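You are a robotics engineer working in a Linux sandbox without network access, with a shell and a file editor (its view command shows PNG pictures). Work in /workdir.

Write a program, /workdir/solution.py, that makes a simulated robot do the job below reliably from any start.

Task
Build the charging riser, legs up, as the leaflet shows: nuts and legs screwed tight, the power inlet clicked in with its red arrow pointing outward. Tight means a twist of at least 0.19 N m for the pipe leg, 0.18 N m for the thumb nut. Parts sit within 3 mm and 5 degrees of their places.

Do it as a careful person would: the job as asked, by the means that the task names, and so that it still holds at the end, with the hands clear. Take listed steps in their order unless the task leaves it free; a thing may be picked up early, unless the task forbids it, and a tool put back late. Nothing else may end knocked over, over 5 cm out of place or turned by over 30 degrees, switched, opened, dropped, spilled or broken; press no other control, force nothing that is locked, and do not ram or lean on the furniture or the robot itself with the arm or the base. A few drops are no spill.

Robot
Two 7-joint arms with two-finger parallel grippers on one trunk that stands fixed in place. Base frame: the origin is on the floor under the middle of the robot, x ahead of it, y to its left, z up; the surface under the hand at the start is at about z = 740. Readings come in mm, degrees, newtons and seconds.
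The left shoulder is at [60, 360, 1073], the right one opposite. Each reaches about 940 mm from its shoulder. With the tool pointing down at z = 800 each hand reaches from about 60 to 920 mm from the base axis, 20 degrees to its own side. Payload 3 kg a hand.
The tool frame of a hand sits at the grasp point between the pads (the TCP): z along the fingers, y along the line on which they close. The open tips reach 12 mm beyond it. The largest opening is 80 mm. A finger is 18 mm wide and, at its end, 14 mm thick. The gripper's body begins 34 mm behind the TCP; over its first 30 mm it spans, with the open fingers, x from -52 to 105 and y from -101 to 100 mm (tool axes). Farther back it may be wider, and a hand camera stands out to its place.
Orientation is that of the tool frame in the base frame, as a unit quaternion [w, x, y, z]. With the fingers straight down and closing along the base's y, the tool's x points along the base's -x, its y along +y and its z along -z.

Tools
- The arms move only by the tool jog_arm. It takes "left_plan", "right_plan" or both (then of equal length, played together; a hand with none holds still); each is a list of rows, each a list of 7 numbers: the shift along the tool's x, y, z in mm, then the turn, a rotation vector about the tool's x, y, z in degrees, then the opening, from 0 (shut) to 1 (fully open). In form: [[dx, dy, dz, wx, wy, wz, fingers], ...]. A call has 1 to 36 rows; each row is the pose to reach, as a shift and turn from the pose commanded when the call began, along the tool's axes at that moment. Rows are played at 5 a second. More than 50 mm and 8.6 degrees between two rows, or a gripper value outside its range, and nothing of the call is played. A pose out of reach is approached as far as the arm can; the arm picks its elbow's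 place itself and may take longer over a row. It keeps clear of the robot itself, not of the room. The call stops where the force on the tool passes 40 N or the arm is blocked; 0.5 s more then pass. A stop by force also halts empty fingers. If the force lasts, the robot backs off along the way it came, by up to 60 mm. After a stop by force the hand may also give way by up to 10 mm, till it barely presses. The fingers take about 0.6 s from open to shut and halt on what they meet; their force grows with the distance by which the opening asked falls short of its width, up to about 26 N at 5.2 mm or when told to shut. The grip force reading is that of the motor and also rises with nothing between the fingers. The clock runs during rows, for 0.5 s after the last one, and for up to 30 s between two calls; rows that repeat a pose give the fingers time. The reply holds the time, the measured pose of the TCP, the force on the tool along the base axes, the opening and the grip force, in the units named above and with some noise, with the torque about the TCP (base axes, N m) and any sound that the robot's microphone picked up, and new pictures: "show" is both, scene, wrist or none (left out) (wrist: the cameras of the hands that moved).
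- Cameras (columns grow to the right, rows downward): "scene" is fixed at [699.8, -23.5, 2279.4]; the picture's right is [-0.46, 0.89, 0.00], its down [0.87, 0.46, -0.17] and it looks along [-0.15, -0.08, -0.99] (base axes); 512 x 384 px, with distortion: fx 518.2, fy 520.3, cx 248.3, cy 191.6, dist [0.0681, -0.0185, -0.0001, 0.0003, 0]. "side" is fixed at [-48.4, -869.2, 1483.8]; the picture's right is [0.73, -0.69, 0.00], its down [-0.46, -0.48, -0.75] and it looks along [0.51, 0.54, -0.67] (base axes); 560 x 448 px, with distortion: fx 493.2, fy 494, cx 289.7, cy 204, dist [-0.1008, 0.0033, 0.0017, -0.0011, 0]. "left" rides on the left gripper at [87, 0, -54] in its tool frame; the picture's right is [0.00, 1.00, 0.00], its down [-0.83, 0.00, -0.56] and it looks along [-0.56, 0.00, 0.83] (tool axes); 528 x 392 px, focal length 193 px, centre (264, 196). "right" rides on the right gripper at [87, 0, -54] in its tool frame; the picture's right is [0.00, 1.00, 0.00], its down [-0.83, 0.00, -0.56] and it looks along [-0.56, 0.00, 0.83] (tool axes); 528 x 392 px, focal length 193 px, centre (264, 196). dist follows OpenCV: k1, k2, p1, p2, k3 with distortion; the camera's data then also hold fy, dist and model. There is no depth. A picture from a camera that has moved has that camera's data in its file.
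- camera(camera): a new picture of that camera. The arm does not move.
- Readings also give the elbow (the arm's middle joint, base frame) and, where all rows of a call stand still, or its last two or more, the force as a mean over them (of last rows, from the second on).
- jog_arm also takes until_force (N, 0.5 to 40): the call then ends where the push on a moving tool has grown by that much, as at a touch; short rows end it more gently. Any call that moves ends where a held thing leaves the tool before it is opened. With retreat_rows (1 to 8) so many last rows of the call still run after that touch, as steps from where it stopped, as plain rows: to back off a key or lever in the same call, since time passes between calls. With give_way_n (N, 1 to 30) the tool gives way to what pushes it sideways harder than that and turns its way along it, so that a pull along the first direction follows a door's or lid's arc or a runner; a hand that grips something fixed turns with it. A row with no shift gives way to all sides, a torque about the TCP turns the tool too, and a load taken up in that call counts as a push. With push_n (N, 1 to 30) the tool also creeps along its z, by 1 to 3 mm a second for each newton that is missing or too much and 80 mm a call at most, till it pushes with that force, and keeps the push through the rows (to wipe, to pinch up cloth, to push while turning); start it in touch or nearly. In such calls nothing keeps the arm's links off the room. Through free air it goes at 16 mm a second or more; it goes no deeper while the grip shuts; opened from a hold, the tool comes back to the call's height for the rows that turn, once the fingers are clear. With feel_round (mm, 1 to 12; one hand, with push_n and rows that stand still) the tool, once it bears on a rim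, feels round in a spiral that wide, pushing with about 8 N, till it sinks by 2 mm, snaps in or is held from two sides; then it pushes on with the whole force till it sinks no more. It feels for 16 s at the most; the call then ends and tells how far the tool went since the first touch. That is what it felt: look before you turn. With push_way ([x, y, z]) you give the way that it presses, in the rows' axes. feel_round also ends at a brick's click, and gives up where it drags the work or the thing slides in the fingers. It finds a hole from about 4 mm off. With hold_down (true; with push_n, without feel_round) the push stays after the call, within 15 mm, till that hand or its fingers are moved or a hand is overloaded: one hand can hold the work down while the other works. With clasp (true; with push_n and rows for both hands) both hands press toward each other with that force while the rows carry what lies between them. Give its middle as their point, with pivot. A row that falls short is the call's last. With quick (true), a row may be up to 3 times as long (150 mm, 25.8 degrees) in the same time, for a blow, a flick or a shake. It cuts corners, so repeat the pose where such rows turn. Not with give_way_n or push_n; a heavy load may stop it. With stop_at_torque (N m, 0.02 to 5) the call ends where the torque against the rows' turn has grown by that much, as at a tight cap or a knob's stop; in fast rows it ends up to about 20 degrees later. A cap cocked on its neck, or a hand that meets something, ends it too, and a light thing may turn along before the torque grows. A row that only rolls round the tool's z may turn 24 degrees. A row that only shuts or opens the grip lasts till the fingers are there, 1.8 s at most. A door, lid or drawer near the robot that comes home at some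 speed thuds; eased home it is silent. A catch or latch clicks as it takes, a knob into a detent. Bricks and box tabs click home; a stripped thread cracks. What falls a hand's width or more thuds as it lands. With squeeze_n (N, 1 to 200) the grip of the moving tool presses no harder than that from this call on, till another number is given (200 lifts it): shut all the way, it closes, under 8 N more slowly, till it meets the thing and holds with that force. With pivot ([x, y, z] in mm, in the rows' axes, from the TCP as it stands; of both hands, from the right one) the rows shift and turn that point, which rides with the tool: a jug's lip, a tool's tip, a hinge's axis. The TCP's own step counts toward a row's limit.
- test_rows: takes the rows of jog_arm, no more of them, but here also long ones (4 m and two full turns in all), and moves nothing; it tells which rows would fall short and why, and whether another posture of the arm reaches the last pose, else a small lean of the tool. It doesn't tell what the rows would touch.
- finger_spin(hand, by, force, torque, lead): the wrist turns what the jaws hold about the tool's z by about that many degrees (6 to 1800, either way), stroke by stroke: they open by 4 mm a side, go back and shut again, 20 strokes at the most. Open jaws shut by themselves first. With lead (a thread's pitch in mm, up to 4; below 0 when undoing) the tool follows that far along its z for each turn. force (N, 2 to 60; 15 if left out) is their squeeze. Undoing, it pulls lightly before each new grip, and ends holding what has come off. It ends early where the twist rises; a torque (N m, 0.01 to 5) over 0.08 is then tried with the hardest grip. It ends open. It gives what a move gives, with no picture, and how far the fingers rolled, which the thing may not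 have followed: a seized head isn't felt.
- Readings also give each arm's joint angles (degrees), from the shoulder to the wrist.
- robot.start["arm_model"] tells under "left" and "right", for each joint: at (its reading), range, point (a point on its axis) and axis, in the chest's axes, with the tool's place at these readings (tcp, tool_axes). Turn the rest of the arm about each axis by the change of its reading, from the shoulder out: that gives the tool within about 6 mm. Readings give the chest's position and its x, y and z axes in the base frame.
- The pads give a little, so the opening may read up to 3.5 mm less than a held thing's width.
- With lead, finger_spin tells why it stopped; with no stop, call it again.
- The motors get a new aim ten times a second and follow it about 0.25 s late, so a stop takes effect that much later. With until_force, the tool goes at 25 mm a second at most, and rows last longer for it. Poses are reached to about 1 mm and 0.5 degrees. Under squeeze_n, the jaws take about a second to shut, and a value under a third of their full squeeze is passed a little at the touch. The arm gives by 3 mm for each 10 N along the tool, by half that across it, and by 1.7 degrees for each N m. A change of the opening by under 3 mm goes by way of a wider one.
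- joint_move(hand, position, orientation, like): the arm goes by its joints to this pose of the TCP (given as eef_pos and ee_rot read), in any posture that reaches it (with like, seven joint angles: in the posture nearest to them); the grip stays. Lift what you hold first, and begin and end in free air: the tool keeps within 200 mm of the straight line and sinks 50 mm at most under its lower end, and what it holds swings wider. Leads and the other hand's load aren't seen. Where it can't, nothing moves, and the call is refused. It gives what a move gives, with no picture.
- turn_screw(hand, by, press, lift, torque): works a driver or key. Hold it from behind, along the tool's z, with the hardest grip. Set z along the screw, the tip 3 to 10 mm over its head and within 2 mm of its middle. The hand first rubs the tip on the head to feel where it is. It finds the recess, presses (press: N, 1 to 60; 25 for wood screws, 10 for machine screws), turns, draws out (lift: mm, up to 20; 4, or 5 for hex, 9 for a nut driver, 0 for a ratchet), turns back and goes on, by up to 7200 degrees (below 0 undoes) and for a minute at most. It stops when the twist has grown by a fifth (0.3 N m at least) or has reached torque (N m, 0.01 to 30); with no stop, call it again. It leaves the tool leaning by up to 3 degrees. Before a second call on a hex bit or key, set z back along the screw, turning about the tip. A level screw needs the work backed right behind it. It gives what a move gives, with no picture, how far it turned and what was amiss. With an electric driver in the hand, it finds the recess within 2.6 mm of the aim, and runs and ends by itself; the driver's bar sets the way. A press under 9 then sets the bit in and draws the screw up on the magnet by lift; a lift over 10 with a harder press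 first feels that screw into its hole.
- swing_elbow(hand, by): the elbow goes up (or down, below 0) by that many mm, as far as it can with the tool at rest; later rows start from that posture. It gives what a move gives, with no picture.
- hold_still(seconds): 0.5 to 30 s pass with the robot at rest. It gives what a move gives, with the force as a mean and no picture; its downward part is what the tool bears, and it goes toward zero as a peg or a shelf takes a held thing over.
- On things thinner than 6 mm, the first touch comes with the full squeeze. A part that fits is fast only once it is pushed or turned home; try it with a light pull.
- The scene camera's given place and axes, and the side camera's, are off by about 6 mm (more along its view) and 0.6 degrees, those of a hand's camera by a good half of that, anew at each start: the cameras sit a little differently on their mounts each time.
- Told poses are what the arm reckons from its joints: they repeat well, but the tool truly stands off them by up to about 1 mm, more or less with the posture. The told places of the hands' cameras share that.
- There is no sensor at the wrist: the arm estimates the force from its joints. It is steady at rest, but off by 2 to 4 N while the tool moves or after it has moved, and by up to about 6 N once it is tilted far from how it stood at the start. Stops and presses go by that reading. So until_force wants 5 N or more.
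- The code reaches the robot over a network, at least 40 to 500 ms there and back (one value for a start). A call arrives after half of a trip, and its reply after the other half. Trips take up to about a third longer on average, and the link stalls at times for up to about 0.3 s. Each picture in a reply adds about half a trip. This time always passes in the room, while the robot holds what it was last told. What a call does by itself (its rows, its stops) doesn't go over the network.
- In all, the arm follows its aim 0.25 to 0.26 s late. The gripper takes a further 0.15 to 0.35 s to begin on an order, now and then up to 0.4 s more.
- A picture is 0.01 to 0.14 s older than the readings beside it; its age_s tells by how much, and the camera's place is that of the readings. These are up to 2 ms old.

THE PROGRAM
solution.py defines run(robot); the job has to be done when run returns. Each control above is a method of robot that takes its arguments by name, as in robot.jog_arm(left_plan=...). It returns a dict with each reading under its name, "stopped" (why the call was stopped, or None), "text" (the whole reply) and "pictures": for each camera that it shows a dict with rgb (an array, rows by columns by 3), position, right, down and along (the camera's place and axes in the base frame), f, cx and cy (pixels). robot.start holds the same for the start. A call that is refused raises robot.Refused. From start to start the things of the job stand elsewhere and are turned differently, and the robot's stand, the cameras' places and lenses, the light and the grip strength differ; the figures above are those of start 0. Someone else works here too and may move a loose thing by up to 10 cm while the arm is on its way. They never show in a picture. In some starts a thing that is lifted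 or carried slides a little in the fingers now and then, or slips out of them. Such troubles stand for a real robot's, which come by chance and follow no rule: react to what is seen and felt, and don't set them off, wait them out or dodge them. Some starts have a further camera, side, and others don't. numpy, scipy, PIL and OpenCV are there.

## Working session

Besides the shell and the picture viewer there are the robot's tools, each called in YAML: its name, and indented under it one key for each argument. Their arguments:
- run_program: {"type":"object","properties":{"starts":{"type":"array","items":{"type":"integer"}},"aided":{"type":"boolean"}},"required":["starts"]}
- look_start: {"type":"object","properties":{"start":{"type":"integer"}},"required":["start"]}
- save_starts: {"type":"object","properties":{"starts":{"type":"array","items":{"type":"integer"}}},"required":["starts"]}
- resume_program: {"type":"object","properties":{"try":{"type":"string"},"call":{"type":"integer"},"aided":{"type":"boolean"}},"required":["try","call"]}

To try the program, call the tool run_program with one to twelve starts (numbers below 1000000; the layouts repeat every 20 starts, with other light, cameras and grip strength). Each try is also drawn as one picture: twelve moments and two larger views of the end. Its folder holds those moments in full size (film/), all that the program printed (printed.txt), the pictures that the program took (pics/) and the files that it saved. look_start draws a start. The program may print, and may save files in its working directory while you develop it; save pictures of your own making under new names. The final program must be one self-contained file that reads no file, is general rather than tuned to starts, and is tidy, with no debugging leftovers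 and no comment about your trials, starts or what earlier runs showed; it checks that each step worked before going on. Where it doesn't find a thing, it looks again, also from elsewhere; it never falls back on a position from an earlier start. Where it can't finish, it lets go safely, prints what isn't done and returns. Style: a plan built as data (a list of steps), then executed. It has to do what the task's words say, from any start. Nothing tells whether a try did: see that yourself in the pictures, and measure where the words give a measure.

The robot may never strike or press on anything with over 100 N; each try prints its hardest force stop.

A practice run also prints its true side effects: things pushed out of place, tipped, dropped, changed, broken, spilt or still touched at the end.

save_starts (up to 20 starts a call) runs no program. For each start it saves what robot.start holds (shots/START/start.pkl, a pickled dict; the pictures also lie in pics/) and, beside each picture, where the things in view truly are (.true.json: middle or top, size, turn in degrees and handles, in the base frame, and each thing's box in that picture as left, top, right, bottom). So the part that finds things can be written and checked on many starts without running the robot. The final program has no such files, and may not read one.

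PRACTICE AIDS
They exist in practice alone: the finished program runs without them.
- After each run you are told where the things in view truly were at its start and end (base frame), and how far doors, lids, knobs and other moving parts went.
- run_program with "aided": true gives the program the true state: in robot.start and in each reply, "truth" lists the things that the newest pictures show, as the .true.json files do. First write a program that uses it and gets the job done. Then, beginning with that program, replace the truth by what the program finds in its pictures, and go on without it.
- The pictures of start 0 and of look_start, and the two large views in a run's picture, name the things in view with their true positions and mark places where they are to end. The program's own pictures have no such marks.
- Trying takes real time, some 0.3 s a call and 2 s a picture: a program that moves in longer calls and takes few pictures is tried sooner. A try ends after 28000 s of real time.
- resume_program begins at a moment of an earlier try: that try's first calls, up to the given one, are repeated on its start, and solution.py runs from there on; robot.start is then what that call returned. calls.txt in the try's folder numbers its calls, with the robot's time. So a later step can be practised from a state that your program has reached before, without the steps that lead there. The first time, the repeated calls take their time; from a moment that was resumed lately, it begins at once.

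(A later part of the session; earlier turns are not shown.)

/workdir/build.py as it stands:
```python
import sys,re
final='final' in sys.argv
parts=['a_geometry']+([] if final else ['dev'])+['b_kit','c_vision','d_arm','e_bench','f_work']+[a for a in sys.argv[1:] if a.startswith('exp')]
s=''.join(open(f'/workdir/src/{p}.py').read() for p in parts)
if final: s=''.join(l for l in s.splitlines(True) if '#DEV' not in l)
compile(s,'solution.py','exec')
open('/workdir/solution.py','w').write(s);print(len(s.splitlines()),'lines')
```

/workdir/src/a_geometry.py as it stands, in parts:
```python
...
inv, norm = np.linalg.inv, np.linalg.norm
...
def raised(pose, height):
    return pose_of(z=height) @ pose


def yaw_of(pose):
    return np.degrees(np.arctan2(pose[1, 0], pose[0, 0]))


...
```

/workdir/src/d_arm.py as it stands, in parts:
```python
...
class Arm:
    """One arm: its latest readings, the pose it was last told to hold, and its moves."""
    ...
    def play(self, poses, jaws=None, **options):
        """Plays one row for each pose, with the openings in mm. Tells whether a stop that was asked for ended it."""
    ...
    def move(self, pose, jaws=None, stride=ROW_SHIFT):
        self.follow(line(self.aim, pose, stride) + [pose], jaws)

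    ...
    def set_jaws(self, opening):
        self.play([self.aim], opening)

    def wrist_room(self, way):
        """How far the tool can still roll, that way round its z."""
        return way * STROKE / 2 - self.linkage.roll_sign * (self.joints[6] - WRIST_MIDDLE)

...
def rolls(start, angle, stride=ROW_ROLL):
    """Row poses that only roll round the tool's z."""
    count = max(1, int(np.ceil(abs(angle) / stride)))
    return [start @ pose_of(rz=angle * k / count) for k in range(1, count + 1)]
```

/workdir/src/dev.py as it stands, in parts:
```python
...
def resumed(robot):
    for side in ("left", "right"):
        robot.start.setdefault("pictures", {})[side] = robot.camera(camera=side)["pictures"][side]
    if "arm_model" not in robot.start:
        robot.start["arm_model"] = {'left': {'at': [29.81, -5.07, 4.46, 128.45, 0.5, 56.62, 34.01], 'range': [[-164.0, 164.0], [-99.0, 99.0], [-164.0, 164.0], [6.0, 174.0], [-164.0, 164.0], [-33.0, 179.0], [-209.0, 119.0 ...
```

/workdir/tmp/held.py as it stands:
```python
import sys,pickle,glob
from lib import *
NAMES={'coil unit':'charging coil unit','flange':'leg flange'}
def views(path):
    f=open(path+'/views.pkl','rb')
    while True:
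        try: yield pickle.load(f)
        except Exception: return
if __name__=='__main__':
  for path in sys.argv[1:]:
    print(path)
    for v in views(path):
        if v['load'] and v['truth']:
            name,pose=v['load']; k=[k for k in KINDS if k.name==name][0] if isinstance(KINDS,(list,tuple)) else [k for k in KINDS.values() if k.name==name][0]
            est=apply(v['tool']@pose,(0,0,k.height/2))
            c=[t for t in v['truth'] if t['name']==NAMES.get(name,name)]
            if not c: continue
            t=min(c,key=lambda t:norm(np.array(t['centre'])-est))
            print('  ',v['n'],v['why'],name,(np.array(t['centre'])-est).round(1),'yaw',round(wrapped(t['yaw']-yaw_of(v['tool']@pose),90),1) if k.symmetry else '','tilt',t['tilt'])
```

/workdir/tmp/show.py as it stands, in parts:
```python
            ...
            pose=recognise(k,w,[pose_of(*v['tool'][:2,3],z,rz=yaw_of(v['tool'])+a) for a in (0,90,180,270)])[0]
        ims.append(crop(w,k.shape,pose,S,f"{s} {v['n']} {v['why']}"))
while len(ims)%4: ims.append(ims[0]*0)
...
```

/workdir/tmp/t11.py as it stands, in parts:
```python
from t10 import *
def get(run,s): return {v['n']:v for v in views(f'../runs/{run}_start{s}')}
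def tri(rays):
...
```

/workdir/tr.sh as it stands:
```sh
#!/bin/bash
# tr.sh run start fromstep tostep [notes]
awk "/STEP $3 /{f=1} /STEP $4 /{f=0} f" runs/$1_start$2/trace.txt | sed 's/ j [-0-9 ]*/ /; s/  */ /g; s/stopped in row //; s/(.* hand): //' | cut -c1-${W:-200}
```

```bash
cd /workdir && for s in 39 21 23 24 27 30 33 36 38; do echo -n "$s: "; awk '/STEP/{if(n&&on)printf "%s%s %.2f(%.2f)  ",substr(st,1,1),arm,s/n,sqrt(q/n-s*s/n/n); st=$4; on=(st=="thumb"||st=="pipe"); s=q=n=0;go=0} /stroke/{go=1} go&&/ jog /&&!/stop_/{match($0,/tw[-0-9.]+/); v=substr($0,RSTART+2,RLENGTH-2); s+=v;q+=v*v;n++;arm=$3} END{print ""}' runs/013_start$s/trace.txt; done
cat > src/exp6.py <<'E'


def run(robot):
    resumed(robot)
    arm = Arm(robot, "left")
    arm.set_jaws(40)
    arm.move(raised(arm.aim, 60))
    arm.play(rolls(arm.aim, arm.wrist_room(-1) + 20))
    def stroke(torque, stride, angle):
        before, t0 = arm.pose, arm.twist
        stopped = arm.play(rolls(arm.aim, angle, stride), stop_at_torque=torque)
        return "%s%d(%.2f>%.2f)" % ("!" if stopped else "", yaw_of(inv(before) @ arm.pose), t0, arm.twist)
    for torque in (0.04, 0.12, 0.2):
        for stride, angle in ((5, 100), (0.7, 12)):
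            a, b = [], []
            for k in range(5):
                arm.play(rolls(arm.aim, arm.wrist_room(-1) + 100))
                a.append(stroke(torque, stride, angle))
                b.append(stroke(torque, stride, -angle))
            print(torque, stride, "+", *a)
            print(torque, stride, "-", *b)
    for step in (0.3, 1, 3):
        print(step, *["%.2f" % (arm.play(rolls(arm.aim, step)), arm.twist)[1] for _ in range(14)])
E
python build.py exp6
```

```text
39: tr 0.00(0.04)  tl 0.07(0.05)  pr -0.01(0.05)  pr -0.00(0.08)  pl -0.00(0.07)  pl -0.00(0.07)  
21: tl 0.18(0.09)  
23: tr -0.12(0.04)  tl -0.05(0.07)  pl -0.04(0.06)  pl -0.06(0.07)  pl -0.09(0.07)  pl -0.03(0.06)  
24: tr -0.13(0.08)  tl 0.07(0.06)  pl 0.08(0.08)  pl 0.07(0.06)  pl 0.09(0.05)  pl 0.07(0.05)  
27: tr 0.12(0.10)  tl 0.00(0.08)  pr 0.12(0.08)  pr 0.17(0.06)  pl -0.00(0.08)  pl 0.05(0.09)  
30: tl -0.19(0.10)  tl -0.22(0.08)  pl -0.21(0.10)  pl -0.21(0.09)  pl -0.17(0.09)  pl -0.22(0.07)  
33: tr 0.00(0.05)  tl -0.05(0.06)  pr -0.00(0.08)  pl -0.02(0.05)  pl -0.03(0.05)  pl -0.02(0.04)  
36: tl 0.00(0.07)  tr -0.04(0.05)  pl -0.01(0.07)  pl 0.01(0.06)  pl -0.00(0.06)  pl -0.01(0.08)  
38: tl -0.01(0.10)  tl -0.03(0.09)  pr 0.03(0.05)  pl -0.02(0.08)  pl -0.03(0.07)  pl -0.10(0.10)  
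1290 lines
```

resume_program:
  try: "013_start30"
  call: 166

```text
start 30: the program ran to its end; ended at 567 s after 137 calls; force stops 0; side effects: none; picture: runs/017_start30/film.png
truly, at the start (base frame, mm): leg flange middle [488.0, 232.0, 750.0], turned -102.0 degrees; foot glide middle [774.0, 527.0, 754.0], turned 98.0 degrees; leg flange middle [471.0, 113.0, 750.0], turned -95.0 degrees; foot glide middle [647.0, 301.0, 754.0], turned -132.0 degrees; leg flange middle [462.0, -13.0, 750.0], turned -99.0 degrees; foot glide middle [882.0, 264.0, 754.0], turned 172.0 degrees; leg flange middle [453.0, -129.0, 750.0], turned -96.0 degrees; foot glide middle [497.0, 529.0, 754.0], turned 113.0 degrees; charging coil unit middle [622.0, -412.0, 747.0], turned -108.0 degrees; foam pad middle [446.0, -224.0, 744.0], turned -99.0 degrees; charging coil unit middle [531.0, -422.0, 747.0], turned 3.0 degrees; foam pad middle [442.0, -359.0, 744.0], turned -141.0 degrees; cover plate middle [610.0, -285.0, 754.0], turned -6.0 degrees; pipe leg middle [528.0, 428.0, 817.0], turned -96.0 degrees; pipe leg middle [606.0, 420.0, 817.0], turned -96.0 degrees; pipe leg middle [684.0, 412.0, 817.0], turned -96.0 degrees
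truly, at the end (base frame, mm): leg flange middle [488.0, 232.0, 750.0], turned -102.0 degrees; foot glide middle [774.0, 527.0, 754.0], turned 98.0 degrees; leg flange middle [471.0, 113.0, 750.0], turned -95.0 degrees; foot glide middle [647.0, 301.0, 754.0], turned -132.0 degrees; leg flange middle [462.0, -13.0, 750.0], turned -99.0 degrees; foot glide middle [882.0, 264.0, 754.0], turned 172.0 degrees; leg flange middle [453.0, -129.0, 750.0], turned -96.0 degrees; foot glide middle [497.0, 529.0, 754.0], turned 113.0 degrees; charging coil unit middle [631.0, 52.0, 754.0], turned -96.0 degrees; foam pad middle [623.0, -14.0, 766.0], turned -96.0 degrees; charging coil unit middle [623.0, -14.0, 754.0], turned 84.0 degrees; foam pad middle [630.0, 52.0, 766.0], turned -96.0 degrees; cover plate middle [626.0, 19.0, 773.0], turned 84.0 degrees; pipe leg middle [528.0, 428.0, 817.0], turned -96.0 degrees; pipe leg middle [606.0, 420.0, 817.0], turned -96.0 degrees; pipe leg middle [684.0, 412.0, 817.0], turned -96.0 degrees
0.04 5 + 99(0.07>-0.28) 100(-0.48>-0.20) 100(-0.25>-0.06) 100(-0.29>-0.08) 100(-0.29>-0.09)
0.04 5 - !0(-0.28>-0.17) !-1(-0.20>-0.19) !-1(-0.06>-0.29) !-6(-0.08>-0.10) !0(-0.09>-0.04)
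0.04 0.7 + 12(-0.28>-0.12) 12(-0.28>0.02) 11(-0.26>-0.07) 12(-0.29>-0.25) 11(-0.24>-0.18)
0.04 0.7 - !-1(-0.12>-0.22) !0(0.02>0.02) !-1(-0.07>-0.07) !-4(-0.25>-0.24) !-3(-0.18>-0.18)
0.12 5 + 100(-0.19>-0.28) 100(-0.12>-0.12) 100(-0.28>-0.11) 100(-0.19>-0.30) 100(-0.17>-0.26)
0.12 5 - -100(-0.28>-0.13) !-36(-0.12>-0.25) !0(-0.11>-0.25) -100(-0.30>-0.02) -100(-0.26>-0.17)
0.12 0.7 + 12(-0.19>-0.27) 12(-0.29>-0.15) 12(-0.22>-0.09) 12(-0.31>-0.18) 11(-0.18>-0.39)
0.12 0.7 - !-5(-0.27>-0.42) !-5(-0.15>-0.27) !-3(-0.09>-0.22) -12(-0.18>-0.18) -12(-0.39>-0.35)
0.2 5 + 100(-0.39>0.02) 100(-0.23>-0.34) 100(-0.11>-0.29) 100(-0.27>-0.25) 100(-0.06>-0.25)
0.2 5 - !-5(0.02>-0.10) -100(-0.34>-0.08) -99(-0.29>-0.27) -100(-0.25>-0.06) -100(-0.25>-0.23)
0.2 0.7 + 12(-0.25>-0.34) 11(-0.12>-0.11) 11(-0.16>-0.31) 11(-0.26>-0.35) 11(-0.02>-0.04)
0.2 0.7 - -11(-0.34>-0.12) !-8(-0.11>-0.28) -11(-0.31>-0.25) -11(-0.35>0.01) !-6(-0.04>-0.24)
0.3 -0.25 -0.31 -0.31 -0.19 -0.18 -0.19 -0.18 -0.17 -0.28 -0.35 -0.38 -0.27 -0.27 -0.33
1 -0.19 -0.13 -0.08 -0.08 -0.21 -0.24 -0.23 -0.05 -0.04 -0.22 -0.23 -0.21 -0.37 -0.31
3 -0.13 -0.16 -0.36 -0.28 -0.39 -0.21 -0.28 -0.21 -0.30 -0.19 -0.25 -0.20 -0.23 -0.14
```

```bash
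cd /workdir && for s in 39 23 24 27 30 33 36 38; do echo "== $s"; awk '/STEP/{if(l)print st,l; st=$4; l=""} /touch gap/&&(st=="foot"||st=="power"){l=l" t"$4} /pushed gap/{l=l" p"$4} /pressed gap/{l=l" "$4} /seated\?/&&l{sub(/.*\] /,"");l=l" | "$0} END{if(l)print st,l}' runs/013_start$s/trace.txt; done; W=150 ./tr.sh 013 38 16 17 | tail -26
```

```text
== 39
power  t0.2 p0.2 -0.6 | 0.73 z 0.3 0.70 colour 0.90 match 0.63
foot  t8.8 p-0.0 -1.6 -1.5 | 0.77 z 0.2 0.71 colour 1.00 match 0.80
foot  t7.3 p-1.0 -1.7 -1.4 | 0.85 z 0.0 0.64 colour 1.00 match 0.89
== 23
power  t12.9 t14.1 t13.8 t13.5 t0.8 p0.8 -1.0 | 0.84 z 0.4 0.82 colour 0.80 match 0.66
foot  t12.6 p-0.1 -1.9 -1.9 -1.7 -1.9 | 0.82 z -0.2 0.73 colour 1.00 match 0.78
foot  t13.8 t14.1 t12.9 p0.6 -1.8 -1.8 -1.5 | 0.85 z -0.1 0.75 colour 1.00 match 0.84
foot  t12.7 p0.1 -1.6 -1.3 | 0.86 z -0.6 0.86 colour 1.00 match 0.81
foot  t12.5 p0.4 -1.3 | 0.69 z -1.1 0.69 colour 1.00 match 0.70
== 24
power  t-0.0 p-0.0 -0.1 | 0.78 z 0.5 0.78 colour 0.80 match 0.63
foot  t12.3 p-0.3 -0.9 | 0.82 z 0.5 0.73 colour 1.00 match 0.79
foot  t8.0 p-0.8 -1.2 | 0.79 z 0.6 0.82 colour 1.00 match 0.86
foot  t13.0 p0.3 -0.5 | 0.81 z 0.5 0.81 colour 1.00 match 0.84
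foot  t8.9 p-1.1 -1.8 -1.8 -1.9 -1.9 | 0.82 z -0.4 0.53 colour 1.00 match 0.87
== 27
power  t1.4 p0.4 -0.3 | 0.7 z 0.1 0.68 colour 0.87 match 0.63
foot  t12.8 p0.1 -1.7 -1.5 | 0.86 z 0.1 0.68 colour 1.00 match 0.86
foot  t11.6 p-0.5 -1.7 -1.8 -1.6 -1.8 | 0.77 z -0.2 0.76 colour 1.00 match 0.78
foot  t8.8 p-0.2 -1.6 -1.8 -1.8 -1.7 | 0.81 z -0.5 0.86 colour 1.00 match 0.81
== 30
power  t0.7 p0.7 -0.7 | 0.75 z 0.3 0.76 colour 0.78 match 0.62
foot  t13.5 t13.1 p0.2 -0.5 | 0.81 z -0.2 0.57 colour 1.00 match 0.78
foot  t13.6 t14.3 t13.3 t8.0 p0.6 -0.2 | 0.79 z 0.1 0.58 colour 0.99 match 0.75
foot  t12.3 p0.1 -1.0 | 0.8 z -0.6 0.80 colour 1.00 match 0.84
foot  t13.1 p0.5 -0.9 | 0.8 z 0.0 0.77 colour 1.00 match 0.83
== 33
power  t0.1 p0.1 0.1 | 0.66 z 0.2 0.65 colour 0.79 match 0.61
foot  t9.1 p-0.7 -1.5 -1.6 -1.7 -1.4 | 0.81 z 1.0 0.58 colour 1.00 match 0.74
foot  t8.0 p-1.0 -1.5 -1.5 -1.4 | 0.88 z -0.2 0.65 colour 1.00 match 0.92
foot  t8.2 p0.0 -0.7 | 0.84 z 1.2 0.38 colour 1.00 match 0.88
foot  t8.6 p-1.0 -1.6 -1.3 | 0.88 z 0.3 0.58 colour 1.00 match 0.86
== 36
power  t-0.1 p-0.1 -1.1 | 0.81 z 0.5 0.81 colour 0.79 match 0.63
foot  t13.8 t14.1 t13.9 t8.5 p-0.1 -1.5 | 0.84 z -0.5 0.84 colour 1.00 match 0.78
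foot  t13.3 t13.5 t8.5 p0.6 -1.8 -1.9 -1.6 -1.8 | 0.85 z 0.2 0.85 colour 1.00 match 0.88
foot  t8.8 p0.0 -1.5 | 0.85 z 0.6 0.84 colour 1.00 match 0.85
foot  t13.0 p12.8 -1.8 -1.7 -1.9 -1.7 | 0.89 z -1.4 0.90 colour 1.00 match 0.88
== 38
power  t0.2 p0.2 -1.2 | 0.76 z 0.7 0.73 colour 0.90 match 0.63
foot  t12.5 p12.6 -2.7 -2.5 -2.7 -2.5 | 0.88 z -0.4 0.62 colour 1.00 match 0.86
foot  t11.8 p-0.9 -2.9 -3.0 -3.0 -3.0 | 0.9 z 1.4 0.89 colour 1.00 match 0.84
foot  t13.6 t14.1 t13.4 t8.0 p0.7 -2.3 -2.4 -2.1 -2.1 | 0.79 z -0.6 0.68 colour 1.00 match 0.85
foot  t13.0 p0.4 -2.1 -1.7 -2.0 -2.0 | 0.86 z 0.4 0.71 colour 1.00 match 0.84
## load [ 2.24 -0.22 -2.71 0. 3.58 0. ] 0.89 -0.06 0.72 
## board [ 0.44 -0.43 1.01 0. 0. -0.24] 1.0
478 908.0 r jog n=3 612.6 -247.4 920.3 y84.2 t0.1 F 1 0 0 tw-0.08 o28.5 
479 909.4 r jog n=4 until=8 611.6 -247.3 917.4 y83.8 t0.4 F 0 -1 1 tw-0.06 o28.5 4 TOUCH; 
## touch gap 12.5 rest 12.5 entry 14 [0 0 0]
480 912.1 r jog n=19 until=20 611.8 -247.4 917.5 y83.8 t0.4 F 0 0 3 tw-0.03 o28.5 11 TOUCH; 
## pushed gap 12.6
481 913.4 r jog n=1 612.0 -247.2 916.3 y83.8 t0.4 F 1 -1 0 tw-0.02 o42.6 
482 914.9 r jog n=4 612.1 -247.9 971.9 y83.8 t0.4 F 0 0 0 tw-0.03 o42.6 
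483 916.4 r jog n=2 611.7 -247.4 956.8 y83.8 t0.4 F 0 0 2 tw0.05 o0.0 
484 917.4 r jog n=2 611.3 -246.9 934.7 y83.8 t0.4 F 1 0 2 tw-0.00 o0.0 
485 919.7 r jog n=8 until=8 611.6 -246.9 916.1 y83.8 t0.3 F 1 1 3 tw0.20 o0.0 
486 922.3 r jog n=10 until=27 611.5 -246.9 916.0 y83.8 t0.0 F -6 -2 24 tw0.20 o0.0 
## pressed gap -2.7 ['snap']
487 924.6 r jog n=10 until=27 612.5 -247.5 916.2 y83.8 t0.2 F -1 0 2 tw0.16 o3.9 9 the force on the tool passed its limit at 40 N (the readings are fr
## pressed gap -2.5 ['snap']
488 927.2 r jog n=10 until=27 612.1 -247.3 916.0 y83.8 t0.4 F -1 -3 23 tw0.21 o0.0 
## pressed gap -2.7 ['snap']
489 929.7 r jog n=10 until=27 612.9 -248.0 916.2 y83.8 t0.3 F -1 0 6 tw0.20 o0.0 10 the force on the tool passed its limit at 41 N (the readings are f
## pressed gap -2.5 ['snap']
490 930.9 r jog n=3 610.4 -246.5 962.4 y83.9 t0.2 F 0 1 -1 tw0.01 o0.0 
491 932.5 r jog n=1 610.4 -246.4 962.4 y83.9 t0.2 F 0 1 -2 tw0.01 o59.7 
## NOT HOME
492 view 106 seat
## board [-0.28 0.93 -0.71 0. 0. 0.09] 0.96
## seated? [-0.49 -0.3 -0. ] 0.88 z -0.4 0.62 colour 1.00 match 0.86
```

```bash
cd /workdir && tail -22 runs/013_start39/trace.txt | cut -c1-330; echo; tail -16 runs/013_start21/trace.txt | cut -c1-250; echo; sed -n 95,135p runs/013_start32/trace.txt | cut -c1-200
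```

```text
509 963.3 r jog n=1 558.0 -285.7 902.3 y19.0 t0.2 F -1 -1 0 tw0.04 o42.6 j 20 8 -11 136 3 36 -12
510 964.6 r jog n=4 557.4 -285.6 952.1 y19.0 t0.2 F -1 -1 -2 tw0.06 o42.6 j 20 2 -11 135 1 43 -11
511 966.1 r jog n=2 557.1 -286.1 955.4 y19.0 t0.3 F 0 -2 -1 tw0.13 o0.0 j 20 2 -11 135 1 43 -11
512 967.1 r jog n=2 557.1 -286.1 933.7 y19.0 t0.3 F -2 0 0 tw0.03 o0.0 j 19 4 -11 136 2 40 -12
513 969.4 r jog n=8 until=8 557.6 -286.0 916.4 y19.0 t0.3 F 0 -1 1 tw0.14 o0.0 j 19 6 -11 136 2 37 -12 stopped in row 8 (right hand): TOUCH; 
514 972.2 r jog n=11 until=27 557.7 -286.0 916.3 y19.0 t0.3 F -9 -2 23 tw0.18 o0.0 j 19 6 -11 136 2 37 -12
## pressed gap -1.7 ['snap']
515 974.5 r jog n=11 until=27 558.4 -286.4 916.6 y19.0 t0.3 F 0 -1 0 tw0.06 o6.0 j 19 6 -10 136 2 37 -12 stopped in row 9 (right hand): the force on the tool passed its limit at 42 N (the readings are from after the stop); 
## pressed gap -1.4 ['snap']
516 975.6 r jog n=3 557.0 -286.1 961.9 y19.0 t0.2 F 0 0 0 tw0.03 o0.0 j 19 1 -10 135 0 44 -11
517 977.0 r jog n=1 557.1 -286.1 962.0 y19.0 t0.2 F -1 0 0 tw-0.01 o60.0 j 19 1 -10 135 0 44 -11
518 view 115 seat
## board [-0.25  0.03  0.12  0.    0.   -0.01] 0.99
## seated? [-0.43  0.37  0.  ] 0.85 z 0.0 0.64 colour 1.00 match 0.89
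## STEP 18 foot glide (52, 160, 106.5)
## grasp foot glide left [855.88 199.95 766.99  -4.71 -11.38 -44.83] 47.5 False 49.8
519 983.3 r jog n=12 399.7 -589.7 1049.4 y0.1 t0.3 F -1 0 0 tw-0.00 o80.0 j -2 -26 -31 145 -15 59 -22
520 987.8 l jog n=24 844.9 209.2 1096.3 y-43.9 t11.8 F 0 0 -1 tw0.08 o48.0 j 164 -70 -94 41 -70 92 -18 left hand out of reach, approached as far as the arm can: row 17 (row 17: joint 1 at its end (1 is at the shoulder); short by 16.0 mm and 1.0 degrees)
## TROUBLE the left arm fell short: out of reach
521 988.6 l jog n=1 845.0 209.6 1096.6 y-43.8 t11.8 F -1 0 0 tw0.05 o48.0 j 164 -70 -94 41 -70 92 -18
522 989.3 l jog n=4 844.0 210.7 1103.0 y-43.8 t11.9 F 1 1 -1 tw-0.17 o48.0 j 164 -70 -93 40 -70 92 -18 left hand out of reach, approached as far as the arm can: row 1 (row 1: joint 1 at its end (1 is at the shoulder); short by 6.0 mm and 0.0 degrees)
523 990.7 l jog n=3 842.2 211.3 1111.2 y-43.8 t11.8 F 0 0 0 tw0.05 o80.0 j 164 -69 -93 39 -70 93 -18 left hand out of reach, approached as far as the arm can: row 1 (row 1: joint 1 at its end (1 is at the shoulder); short by 17.0 mm and 0.0 degrees)

206 383.2 l jog n=19 644.8 408.1 866.3 y-75.3 t0.0 F 2 3 1 tw0.02 o45.8 j -6 24 2 120 -1 37 -79
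207 view 53 look_at
## look thumb nut 110 [0. 0. 0. 0. 0. 0.] 0.77
208 385.3 l jog n=5 645.7 407.2 800.8 y-75.3 t0.0 F 2 1 -1 tw0.10 o45.8 j -5 32 0 118 0 30 -80
209 view 54 look_at
## look thumb nut 45 [ 0.02 -0.25  0.    0.    0.    0.  ] 0.74
## height [-0.02  0.27  0.17  0.    0.    0.  ] 0.9
210 386.4 l jog n=1 645.9 406.9 780.8 y-75.3 t0.0 F 1 2 -2 tw0.21 o45.8 j -5 34 0 118 0 28 -80
211 389.0 l jog n=10 until=8 645.7 406.8 756.2 y-75.3 t0.0 F 2 4 0 tw0.31 o45.8 j -5 38 0 117 0 26 -80
212 390.2 l jog n=1 645.6 406.8 756.2 y-75.3 t0.1 F 2 4 0 tw0.32 o27.2 j -5 38 0 117 0 26 -80
213 view 55 pick_up
## gripped [ 0.12  0.02 -0.2   0.07  0.09 -0.  ] 0.8
214 391.6 l jog n=3 645.6 406.8 785.9 y-75.3 t0.1 F 0 3 -2 tw0.08 o0.0 j -5 34 0 118 0 28 -80
## TROUBLE the thumb nut slipped out of the fingers
215 392.4 l jog n=1 645.6 406.8 785.6 y-75.3 t0.0 F 0 3 -2 tw0.04 o0.0 j -5 34 0 118 0 28 -80 stopped in row 1 (left hand): the held thing left the tool; 
216 396.6 l jog n=17 400.1 590.1 1049.9 y-0.2 t0.3 F 0 2 -1 tw0.14 o79.7 j -24 -23 -10 146 -4 57 -31

## look coil unit 110 [-0.  0.  0.  0.  0. -0.] 0.85
58 117.8 l jog n=5 389.3 -325.3 803.5 y-143.4 t0.2 F 1 -1 0 tw0.25 o67.9 j -90 -68 137 65 45 63 -97
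59 view 24 look_at
## look coil unit 45 [0.01 0.23 0.   0.   0.   0.26] 0.82
## height [-0.52 -0.04 -0.72  0.    0.   -0.13] 0.97
60 118.8 l jog n=1 388.7 -325.7 783.7 y-142.8 t0.2 F 0 0 -2 tw0.15 o67.9 j -91 -70 138 64 46 62 -97
61 121.6 l jog n=11 until=8 388.2 -325.0 758.4 y-142.9 t0.2 F 1 -1 1 tw0.04 o67.9 j -91 -73 139 62 47 60 -96
62 123.3 l jog n=1 388.5 -325.1 758.4 y-142.9 t0.2 F 1 0 0 tw0.02 o49.2 j -92 -73 139 62 47 60 -96
63 view 25 pick_up
## gripped [ 0.11 -0.04  0.28 -0.15  0.07 -0.  ] 0.7
64 124.7 l jog n=3 389.2 -324.4 788.4 y-142.9 t0.2 F 1 0 -1 tw0.08 o49.2 j -90 -70 138 64 46 62 -97
65 128.2 l jog n=14 580.0 1.5 804.4 y-96.0 t0.2 F 1 1 0 tw0.08 o48.7 j -98 -55 127 104 56 52 -94
66 view 26 check_load
## load [18.95 -1.07 -0.87  0.   -0.67 -0.  ] 0.19 -6.75 0.58 SLID 
## board [-0.17 -0.15  0.27  0.    0.   -0.07] 0.94
67 129.6 l jog n=2 579.8 0.9 797.8 y-96.0 t0.2 F 0 0 -1 tw0.06 o48.7 j -98 -55 128 104 57 51 -94
68 132.1 l jog n=12 until=8 580.5 0.1 778.8 y-96.2 t0.4 F 1 0 -2 tw0.15 o0.0 j -100 -57 130 103 58 50 -95 stopped in row 10 (left hand): the held thing left the tool; 
## TROUBLE the coil unit slipped out of the fingers
69 132.9 l jog n=1 580.5 0.1 778.7 y-96.2 t0.4 F 0 0 -2 tw0.15 o0.0 j -100 -57 130 103 58 50 -95
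70 134.3 l jog n=4 580.0 -0.3 818.6 y-96.2 t0.5 F 0 1 -2 tw0.09 o0.0 j -97 -54 126 104 55 53 -94
71 136.1 l jog n=6 579.9 0.1 930.2 y-96.1 t0.4 F 1 -1 -1 tw0.18 o79.7 j -91 -45 116 105 47 61 -90
72 view 27 look_from
73 139.3 l jog n=4 578.8 0.8 1040.9 y-96.1 t0.6 F 1 0 -1 tw0.03 o79.7 j -86 -38 107 100 38 71 -85
74 143.4 l joi  455.7 108.8 1040.1 y-0.1 t0.4 F 1 0 1 tw0.18 o79.7 j 31 -12 2 136 0 55 32
75 145.0 l jog n=5 456.7 108.0 991.5 y-0.1 t0.2 F 0 -1 0 tw0.21 o79.7 j 31 -7 2 139 0 48 32
76 view 28 look_from
77 147.4 l jog n=7 665.9 248.1 989.7 y-0.1 t0.3 F 0 0 0 tw0.16 o79.7 j 18 16 -8 109 3 55 8
78 view 29 look_from
79 149.5 l jog n=6 715.1 448.5 989.4 y0.2 t0.2 F 1 -2 0 tw0.19 o79.7 j 3 24 -12 98 6 59 -11
80 view 30 look_from
81 151.8 l jog n=7 485.6 427.7 990.3 y0.2 t0.1 F 1 2 -1 tw0.09 o79.7 j 4 -14 -13 146 -4 47 -6
82 view 31 look_from
## grasp coil unit left [559.72   8.03 788.12  -0.    -0.    -6.62] 67.80000000000001 True 25.5
83 162.6 l jog n=15 559.5 7.3 898.1 y-6.2 t0.5 F 1 0 0 tw0.19 o67.7 j 29 24 6 113 -3 43 31
84 view 32 look_at
## look coil unit 110 [-6.44 -2.77  0.    0.    0.    0.19] 0.11
## TROUBLE the coil unit is no longer where it was
85 164.9 l jog n=1 559.4 7.3 898.2 y-6.2 t0.5 F 1 0 0 tw0.19 o67.7 j 29 24 6 113 -3 43 31
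86 166.3 l jog n=4 559.3 7.9 938.5 y-6.2 t0.5 F -1 0 -4 tw0.26 o67.7 j 29 20 7 112 -3 48 31
87 167.7 l jog n=2 559.4 7.9 938.4 y-6.7 t0.5 F 0 0 -2 tw0.24 o79.7 j 29 20 7 112 -3 48 30
88 view 33 look_from
```

```bash
cd /workdir && for s in 39 21 23 24 27 30 32 33 36 38; do echo -n "$s: "; awk '/STEP/{st=substr($4,1,3)} /## load/{l=$0; sub(/.*\] /,"",l); split(l,a," "); if(a[2]<-1.0||a[2]>1.0||a[3]<0.5) printf "%s %s(%s/%s) ",st,a[2],a[3],a[1]} END{print ""}' runs/013_start$s/trace.txt; done; grep " l j" runs/013_start39/trace.txt | tail -8 | head -4 | cut -c1-130; echo; for k in coil foam power cover thumb flange pipe foot; do echo -n "$k: "; cat runs/013_start*/trace.txt | awk -v k=$k '/STEP/{st=$4} /seated\?/&&st==k{l=$0; gsub(/[][]/," ",l); split(l,a," "); o=sqrt(a[3]^2+a[4]^2); if(o>mo)mo=o; r=a[5]<0?-a[5]:a[5]; if(r>mr)mr=r; if(!n++){ag=zl=za=c=m=9;zh=-9} if(a[6]<ag)ag=a[6]; if(a[8]<zl)zl=a[8]; if(a[8]>zh)zh=a[8]; if(a[9]<za)za=a[9]; if(a[11]<c)c=a[11]; if(a[13]<m)m=a[13]} END{print n,"off",mo,"rot",mr,"agree",ag,"z",zl,zh,za,"colour",c,"match",m}'; done
```

```text
39: coi -6.05(0.66/0.18) fla -2.02(0.68/0.67) fla -2.54(0.63/0.65) fla -2.06(0.65/0.7) fla -2.2(0.68/0.71) 
21: 
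23: fla -2.43(0.67/0.8) fla -2.04(0.72/0.73) fla -2.28(0.69/0.72) pip -1.28(0.83/0.84) pip -0.74(0.49/0.7) 
24: cov -1.07(0.85/0.92) fla -2.47(0.72/0.69) fla -2.55(0.69/0.7) fla -2.0(0.66/0.66) 
27: fla -2.34(0.71/0.76) fla -2.85(0.76/0.72) fla -2.51(0.68/0.72) 
30: fla -1.01(0.55/0.59) fla -2.63(0.63/0.62) fla -1.01(0.51/0.66) 
32: coi -6.75(0.58/0.19) 
33: cov -1.14(0.84/0.8) fla -1.89(0.54/0.6) fla -2.33(0.62/0.86) fla -2.03(0.73/0.73) 
36: coi 2.2(0.61/0.86) coi -1.74(0.78/0.84) foa -3.81(0.9/0.56) fla -2.44(0.5/0.33) fla -2.35(0.59/0.65) fla -2.53(0.77/0.68) foo -3.37(0.6/0.87) 
38: fla -2.09(0.69/0.75) fla -2.28(0.59/0.7) fla -2.39(0.6/0.66) 
464 882.9 l jog n=13 stop_=0.28 593.3 33.1 876.9 y55.9 t0.1 F 0 3 1 tw0.12 o26.0 j 77 41 -50 108 40 51 62 stopped in row 4 (left h
465 884.3 l jog n=1 593.3 33.1 876.9 y55.9 t0.1 F 0 1 0 tw0.05 o40.0 j 77 41 -50 108 40 51 62
466 885.7 l jog n=4 593.3 33.6 931.9 y55.9 t0.1 F 0 0 -1 tw0.11 o40.0 j 80 36 -55 108 36 56 65
468 893.1 l jog n=19 401.4 591.1 1048.1 y-0.1 t0.4 F 0 0 0 tw-0.03 o80.0 j 45 -64 -65 140 -54 85 9

coil: 19 off 0.861278 rot 0.64 agree 0.48 z -1.2 1.0 0.47 colour 0.92 match 0.41
foam: 18 off 2.15676 rot 0.67 agree 0.6 z 0.9 5.3 0.22 colour 1.00 match 0.69
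power: 9 off 0.673647 rot 0.85 agree 0.66 z 0.1 0.7 0.65 colour 0.77 match 0.61
cover: 9 off 0.782943 rot 0.33 agree 0.82 z -0.8 0.0 0.49 colour 1.00 match 0.64
thumb: 17 off 0.836301 rot  agree 0.79 z 0.3 1.0 0.73 colour 1.00 match 0.81
flange: 32 off 1.93879 rot  agree 0.59 z -2.2 2.5 0.50 colour 0.71 match 0.74
pipe: 32 off 1.27098 rot  agree 0.73 z -1.4 0.7 0.57 colour 0.94 match 0.69
foot: 29 off 1.05475 rot  agree 0.69 z -1.4 1.4 0.38 colour 0.99 match 0.70
```

```bash
cd /workdir && sed -n 853,915p runs/013_start24/trace.txt | sed 's/ j [-0-9 ]*/ /; s/  */ /g' | cut -c1-150 | grep -v "jog n=[1-7] [0-9]"; echo; sed -n 776,792p runs/013_start27/trace.txt | sed 's/ j [-0-9 ]*/ /; s/  */ /g' | cut -c1-150; grep -A26 "## parts" runs/013_start27/trace.txt | grep glide;  grep "fixtures" runs/013_start2[47]/trace.txt
```

```text
550 view 118 seat
## board [ 0. 0.25 -0.15 0. 0. 0.07] 0.99
## seated? [-0.21 -0.29 0. ] 0.81 z 0.5 0.81 colour 1.00 match 0.84
## STEP 19 foot glide (-52, 160, 106.5)
## grasp foot glide left [590.88 262.66 766.47 -0. -0. -60. ] 47.5 True 136.2
551 1090.6 l jog n=12 590.7 262.9 876.8 y-60.3 t0.1 F 0 -1 1 tw0.13 o47.7 
552 view 119 look_at
## look foot glide 110 [-0. 0.01 0. 0. 0. 0. ] 0.89
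554 view 120 look_at
## look foot glide 45 [ 0.44 -0.02 0. 0. 0. 0. ] 0.66
## height [-0.42 0.49 0.73 0. 0. 0. ] 0.89
556 1096.8 l jog n=10 until=8 592.6 262.9 772.3 y-60.3 t0.2 F 0 -1 2 tw0.25 o47.7 stopped in row 10 (left hand): TOUCH; 
## TROUBLE the fingers met something beside the foot glide
560 view 121 look_from
## grasp foot glide left [591.01 262.29 766.47 -0. -0. -45. ] 47.5 True 160.3
562 view 122 look_at
## look foot glide 110 [-0. -0. 0. 0. 0. 0.] 0.89
564 view 123 look_at
## look foot glide 45 [ 0.36 -0.08 0. 0. 0. 0. ] 0.74
## height [-0.61 0.52 0.95 0. 0. 0. ] 0.92
566 1111.3 l jog n=10 until=8 591.6 262.4 772.4 y-44.9 t0.1 F 1 -1 2 tw0.12 o47.7 stopped in row 10 (left hand): TOUCH; 
## TROUBLE the fingers met something beside the foot glide
570 view 124 look_from
## grasp foot glide left [591.06 262.52 766.47 -0. -0. -75. ] 47.5 True 184.3
571 1120.5 l jog n=8 591.3 262.4 876.5 y-75.0 t0.3 F 0 -1 0 tw0.04 o47.7 
572 view 125 look_at
## look foot glide 110 [-0. 0. 0. 0. 0. 0.] 0.89
574 view 126 look_at
## look foot glide 45 [0.03 0.17 0. 0. 0. 0. ] 0.69
## height [ 0.05 -0.25 -0.26 0. 0. 0. ] 0.89
576 1126.7 l jog n=10 until=8 592.2 262.6 772.2 y-75.0 t0.2 F 0 -1 2 tw0.06 o47.7 stopped in row 10 (left hand): TOUCH; 
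## TROUBLE the fingers met something beside the foot glide
580 view 127 look_from
## grasp foot glide right [591.31 262.89 766.47 7.85 -10.23 74.71] 47.5 False 205.3
581 1137.0 l jog n=14 400.6 589.9 1049.5 y-0.1 t0.4 F 0 0 1 tw0.02 o79.7 
582 1143.1 r jog n=26 585.2 263.5 876.4 y75.4 t11.9 F -1 0 0 tw-0.28 o48.0 
583 view 128 look_at
## look foot glide 110 [-0.01 -0.01 0. 0. 0. 0. ] 0.83
585 view 129 look_at
## look foot glide 45 [-0.22 -0.06 0. 0. 0. 0. ] 0.7
## height [ 0.1 0.15 -0.17 0. 0. 0. ] 0.87
587 1149.4 r jog n=11 until=8 590.3 262.0 766.1 y74.9 t11.9 F -1 0 -1 tw0.04 o48.0 
589 view 130 pick_up

## board [-0.39 0.37 0.58 0. 0. -0.08] 0.99
## seated? [ 0.37 -0.4 0. ] 0.86 z 0.1 0.68 colour 1.00 match 0.86
## STEP 17 foot glide (-52, -160, 106.5)
## grasp foot glide right [581.12 210.12 786.99 0. -0. 90. ] 47.5 True 6.1
500 941.6 r jog n=16 582.0 209.4 896.4 y89.8 t0.2 F 0 1 0 tw0.26 o48.0 
501 view 111 look_at
## look foot glide 110 [-2.13 -8.64 0. 0. 0. 0. ] 0.33
502 943.5 r jog n=5 580.0 200.8 831.6 y89.8 t0.2 F 0 0 -1 tw0.02 o48.0 
503 view 112 look_at
## look foot glide 45 [ 1.99 -11.22 0. 0. 0. 0. ] 0.43
## height [-0.4 4.3 -5.58 0. 0. 0. ] 0.58
504 944.4 r jog n=1 581.3 191.1 811.9 y89.8 t0.2 F -1 1 0 tw0.03 o48.0 
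505 947.0 r jog n=10 until=8 581.4 190.1 786.0 y89.8 t0.2 F 0 1 0 tw0.25 o48.0 
506 948.3 r jog n=1 581.5 190.1 786.2 y89.8 t0.2 F 0 1 0 tw0.21 o0.0 
## TROUBLE the fingers did not close on the foot glide
507 949.1 r jog n=1 581.5 190.1 786.2 y89.8 t0.2 F 0 1 0 tw0.22 o0.0 
508 950.5 r jog n=4 581.6 190.2 826.9 y89.8 t0.2 F -2 1 -1 tw0.14 o0.0 
   foot glide [645. 122. 741.   0.] 0.90 
   foot glide [566. 210. 761.   0.] 0.80 
   foot glide [830. 208. 741.   0.] 0.89 
   foot glide [533. 364. 741.   0.] 0.88 
runs/013_start24/trace.txt:## fixtures [-21. 366. -10.   0.   0.   0.] [210.  81. -30.   0.   0.  -6.] 0.378228098154068
runs/013_start27/trace.txt:## fixtures [-24. 366. -10.   0.   0.   0.] [207.   9. -30.   0.   0.  -7.] 0.4283837080001831
```

```bash
cd /workdir/tmp && cat > pics.py <<'E'
# pics.py run:start:n,n,n ... [zoom] : raw pictures (central crop)
from held import *
import os
Zm=float(os.environ.get('Z',1));ims=[]
for a in sys.argv[1:]:
    run,s,ns=a.split(':');ns=list(map(int,ns.split(',')))
    for v in views(f'../runs/{run}_start{s}'):
        if v['n'] in ns:
            im=v['picture']['rgb'][:,:,::-1];cy=int(os.environ.get('CY',196 if Zm==1 else 130))
            M=np.array([[Zm,0,264-Zm*264],[0,Zm,196-Zm*cy]],float)
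            im=cv2.warpAffine(im,M,(528,392),flags=cv2.INTER_CUBIC);cv2.putText(im,f"{s} {v['n']} {v['why']}",(2,14),0,.5,(255,0,255),1);ims.append(im)
while len(ims)%3: ims.append(ims[0]*0)
cv2.imwrite('o.png',np.vstack([np.hstack(ims[i:i+3]) for i in range(0,len(ims),3)]))
E
Z=2 CY=110 python pics.py 013:27:111,112,113 013:24:119,120,129
```

```text
(no output)
```

View /workdir/tmp/o.png

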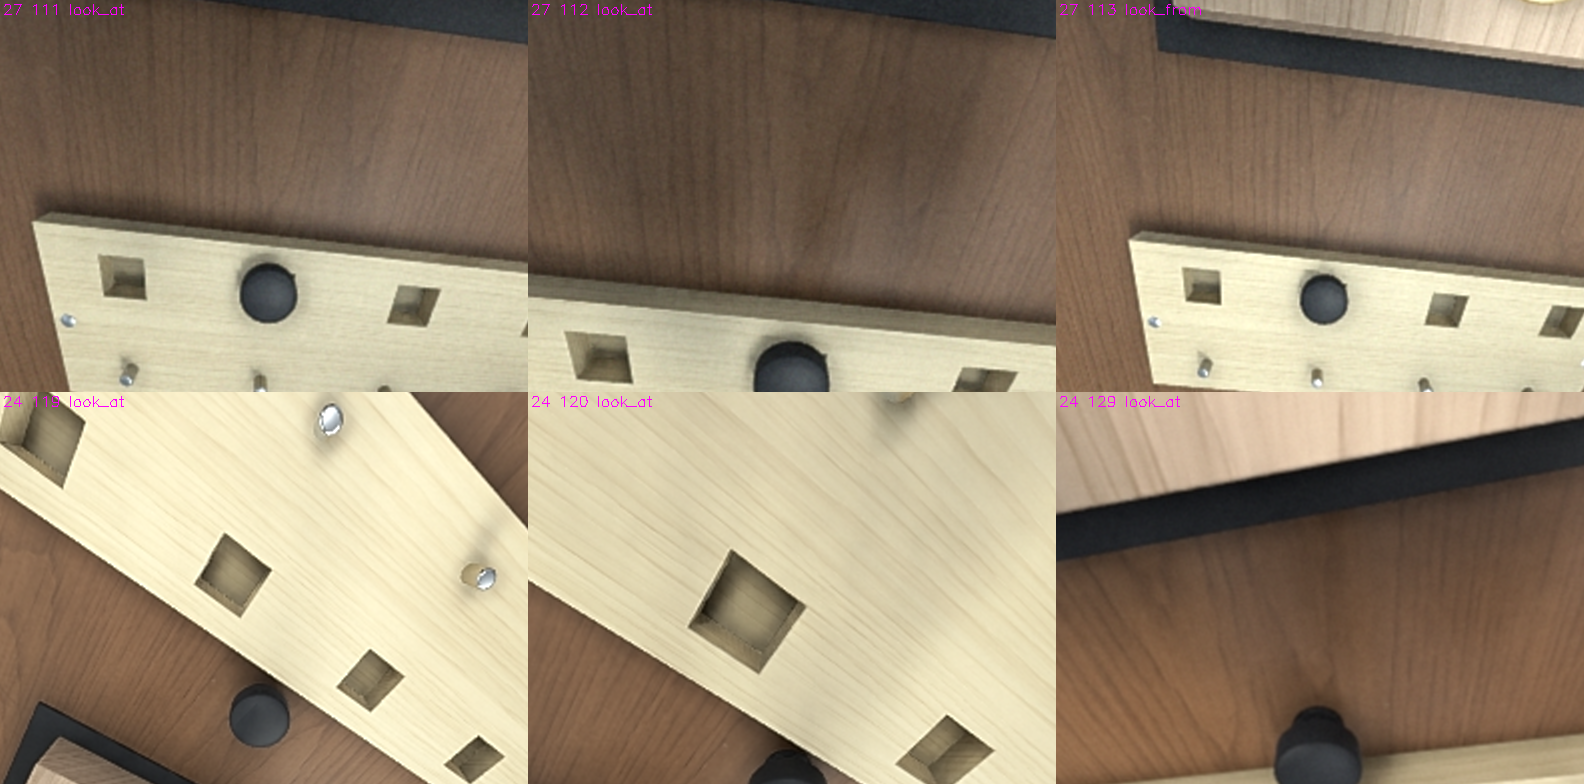

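```bash
cd /workdir && grep -c joint_move runs/013_start*/calls.txt; grep -c " joi " runs/013_start*/trace.txt; grep -n "joint_move" runs/013_start39/calls.txt | cut -c1-200; for s in 39 24 33 36; do awk '/ jog /{split($0,a," j "); split(a[2],j," "); v=j[3]<0?-j[3]:j[3]; h[int(v/30)]++} END{for(i=0;i<6;i++)printf "%d ",h[i]; print ""}' runs/013_start$s/trace.txt; done; grep -l swing runs/*/solution.py; awk '/ l jog | l joi /{split($0,a," j "); split(a[2],j," "); d=j[3]-p; if(d>12||d<-12)print substr(a[1],1,60), "|", j[1],j[2],j[3],j[4],j[5],j[6],j[7]; p=j[3]}' runs/013_start39/trace.txt | head -40
```

```text
runs/013_start21/calls.txt:2
runs/013_start23/calls.txt:2
runs/013_start24/calls.txt:3
runs/013_start27/calls.txt:2
runs/013_start30/calls.txt:1
runs/013_start32/calls.txt:2
runs/013_start33/calls.txt:1
runs/013_start36/calls.txt:3
runs/013_start38/calls.txt:2
runs/013_start39/calls.txt:2
runs/013_start21/trace.txt:2
runs/013_start23/trace.txt:2
runs/013_start24/trace.txt:3
runs/013_start27/trace.txt:2
runs/013_start30/trace.txt:1
runs/013_start32/trace.txt:2
runs/013_start33/trace.txt:1
runs/013_start36/trace.txt:3
runs/013_start38/trace.txt:2
runs/013_start39/trace.txt:2
237:237 459.6 s joint_move
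494:494 941.9 s joint_move
201 153 25 9 17 0 
290 166 2 7 18 0 
325 141 0 3 9 0 
331 133 6 21 10 0 
8 12.9 l jog n=12 598.4 -77.1 869.9 y-169.9 t0.4 F -1 0 0 tw | 8 46 38 91 -33 54 -112
12 20.8 l jog n=16 505.4 9.5 989.7 y0.2 t0.0 F 0 -2 0 tw0.04 | 12 10 27 120 -5 51 42
20 30.1 l jog n=11 399.9 589.8 1050.7 y0.1 t0.3 F 0 -1 0 tw0 | -28 -23 -6 145 -2 57 -32
201 366.2 l jog n=9 stop_=0.28 633.6 -50.7 798.2 y138.3 t0.1 | 8 56 35 86 -38 51 -166
203 370.0 l jog n=11 633.9 -52.0 798.6 y35.3 t0.3 F -2 1 0 t | 44 49 -9 88 10 44 66
204 373.5 l jog n=13 stop_=0.28 633.8 -50.9 797.4 y148.8 t0. | 9 55 34 86 -37 51 -156
206 378.2 l jog n=11 634.6 -51.4 798.4 y35.9 t0.3 F -1 0 1 t | 43 49 -9 87 10 45 66
207 381.8 l jog n=13 stop_=0.28 633.9 -50.9 797.0 y149.5 t0. | 8 56 35 86 -38 51 -155
209 386.3 l jog n=11 634.5 -52.0 797.3 y35.6 t0.2 F -1 0 1 t | 42 49 -8 87 9 45 66
210 389.9 l jog n=13 stop_=0.28 634.0 -51.3 796.0 y148.5 t0. | 7 56 36 85 -39 52 -156
212 393.8 l jog n=11 634.5 -51.0 796.6 y34.4 t0.3 F 0 2 1 tw | 42 49 -7 87 8 44 66
213 397.4 l jog n=13 stop_=0.28 634.0 -51.2 795.7 y148.0 t0. | 7 56 36 85 -40 52 -156
215 401.8 l jog n=11 634.8 -51.6 796.3 y34.7 t0.3 F -1 0 0 t | 41 49 -7 87 7 44 66
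216 405.2 l jog n=13 stop_=0.28 634.3 -51.2 794.9 y148.0 t0. | 7 57 37 85 -40 51 -156
218 409.3 l jog n=11 634.3 -51.3 795.0 y34.0 t0.3 F -1 0 1 t | 41 49 -6 87 7 44 66
219 413.6 l jog n=13 stop_=0.28 634.5 -51.5 794.0 y148.4 t0. | 7 57 37 85 -40 52 -155
221 418.6 l jog n=11 635.3 -50.8 794.6 y33.9 t0.3 F 0 0 0 tw | 41 49 -6 87 7 44 66
222 422.2 l jog n=13 stop_=0.28 634.1 -51.3 793.6 y147.8 t0. | 7 57 37 85 -40 51 -156
224 426.4 l jog n=11 635.1 -52.3 794.3 y33.4 t0.2 F 0 -1 0 t | 40 49 -6 87 7 45 65
225 429.9 l jog n=13 stop_=0.28 634.1 -51.3 792.9 y148.0 t0. | 6 57 37 85 -40 51 -155
227 433.9 l jog n=11 634.4 -51.6 793.0 y33.5 t0.1 F 0 0 0 tw | 41 49 -6 87 6 44 66
228 436.3 l jog n=13 stop_=0.28 634.5 -51.4 792.7 y-51.4 t0. | 27 50 10 87 -11 45 -10
230 439.0 l jog n=5 634.2 -51.7 792.9 y48.8 t0.4 F 0 0 0 tw0 | 43 49 -9 87 9 44 80
235 451.7 l jog n=23 401.5 590.5 1050.1 y-0.2 t0.1 F 0 0 0 t | 11 -30 -42 144 -23 61 -16
303 559.8 l jog n=15 759.7 253.5 971.6 y-60.2 t0.3 F -1 0 0  | 29 36 -26 85 17 63 -61
318 586.9 l jog n=21 400.4 590.7 1050.6 y-0.2 t0.4 F 0 0 0 t | 10 -30 -42 144 -22 61 -16
352 659.7 l jog n=13 606.3 269.6 973.0 y-60.1 t0.2 F 0 -1 -2 | 37 9 -28 124 6 48 -55
361 671.8 l jog n=11 459.4 -44.4 860.1 y-100.1 t0.0 F -1 1 - | 58 22 -12 124 8 35 -60
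367 684.8 l jog n=21 399.1 590.7 1050.6 y-0.2 t0.3 F -1 0 -1 | 10 -30 -42 145 -22 61 -16
404 763.7 l jog n=14 681.6 260.6 973.5 y-60.4 t0.3 F 0 1 1 t | 35 22 -29 107 13 54 -60
417 781.3 l jog n=8 stop_=0.28 695.3 20.4 882.4 y161.4 t0.2  | 26 42 3 84 -3 53 -169
419 785.9 l jog n=12 695.1 18.4 882.9 y60.7 t0.5 F 0 0 1 tw0 | 58 51 -40 82 35 60 71
420 789.5 l jog n=13 stop_=0.28 696.8 20.2 880.4 y168.6 t0.3 | 27 43 2 84 -2 53 -162
422 793.9 l jog n=11 694.5 19.0 881.5 y62.1 t0.6 F 0 0 -1 tw | 58 51 -40 83 35 59 72
423 797.5 l jog n=13 stop_=0.28 696.3 20.3 880.3 y169.0 t0.3 | 26 43 2 84 -2 53 -162
425 802.2 l jog n=11 694.8 18.9 881.0 y61.7 t0.5 F 0 0 0 tw0 | 59 51 -41 82 36 60 72
426 806.0 l jog n=13 stop_=0.28 697.0 20.5 879.6 y169.7 t0.4 | 26 43 2 84 -2 53 -161
428 810.4 l jog n=11 695.0 18.9 880.0 y61.4 t0.5 F -1 0 0 tw | 58 51 -40 83 35 59 72
429 813.8 l jog n=13 stop_=0.28 696.8 21.6 878.4 y-146.5 t0. | 31 43 -4 84 3 53 -120
431 817.8 l jog n=9 697.2 21.5 879.0 y63.6 t0.2 F -1 0 1 tw0 | 58 52 -41 82 36 60 73
```

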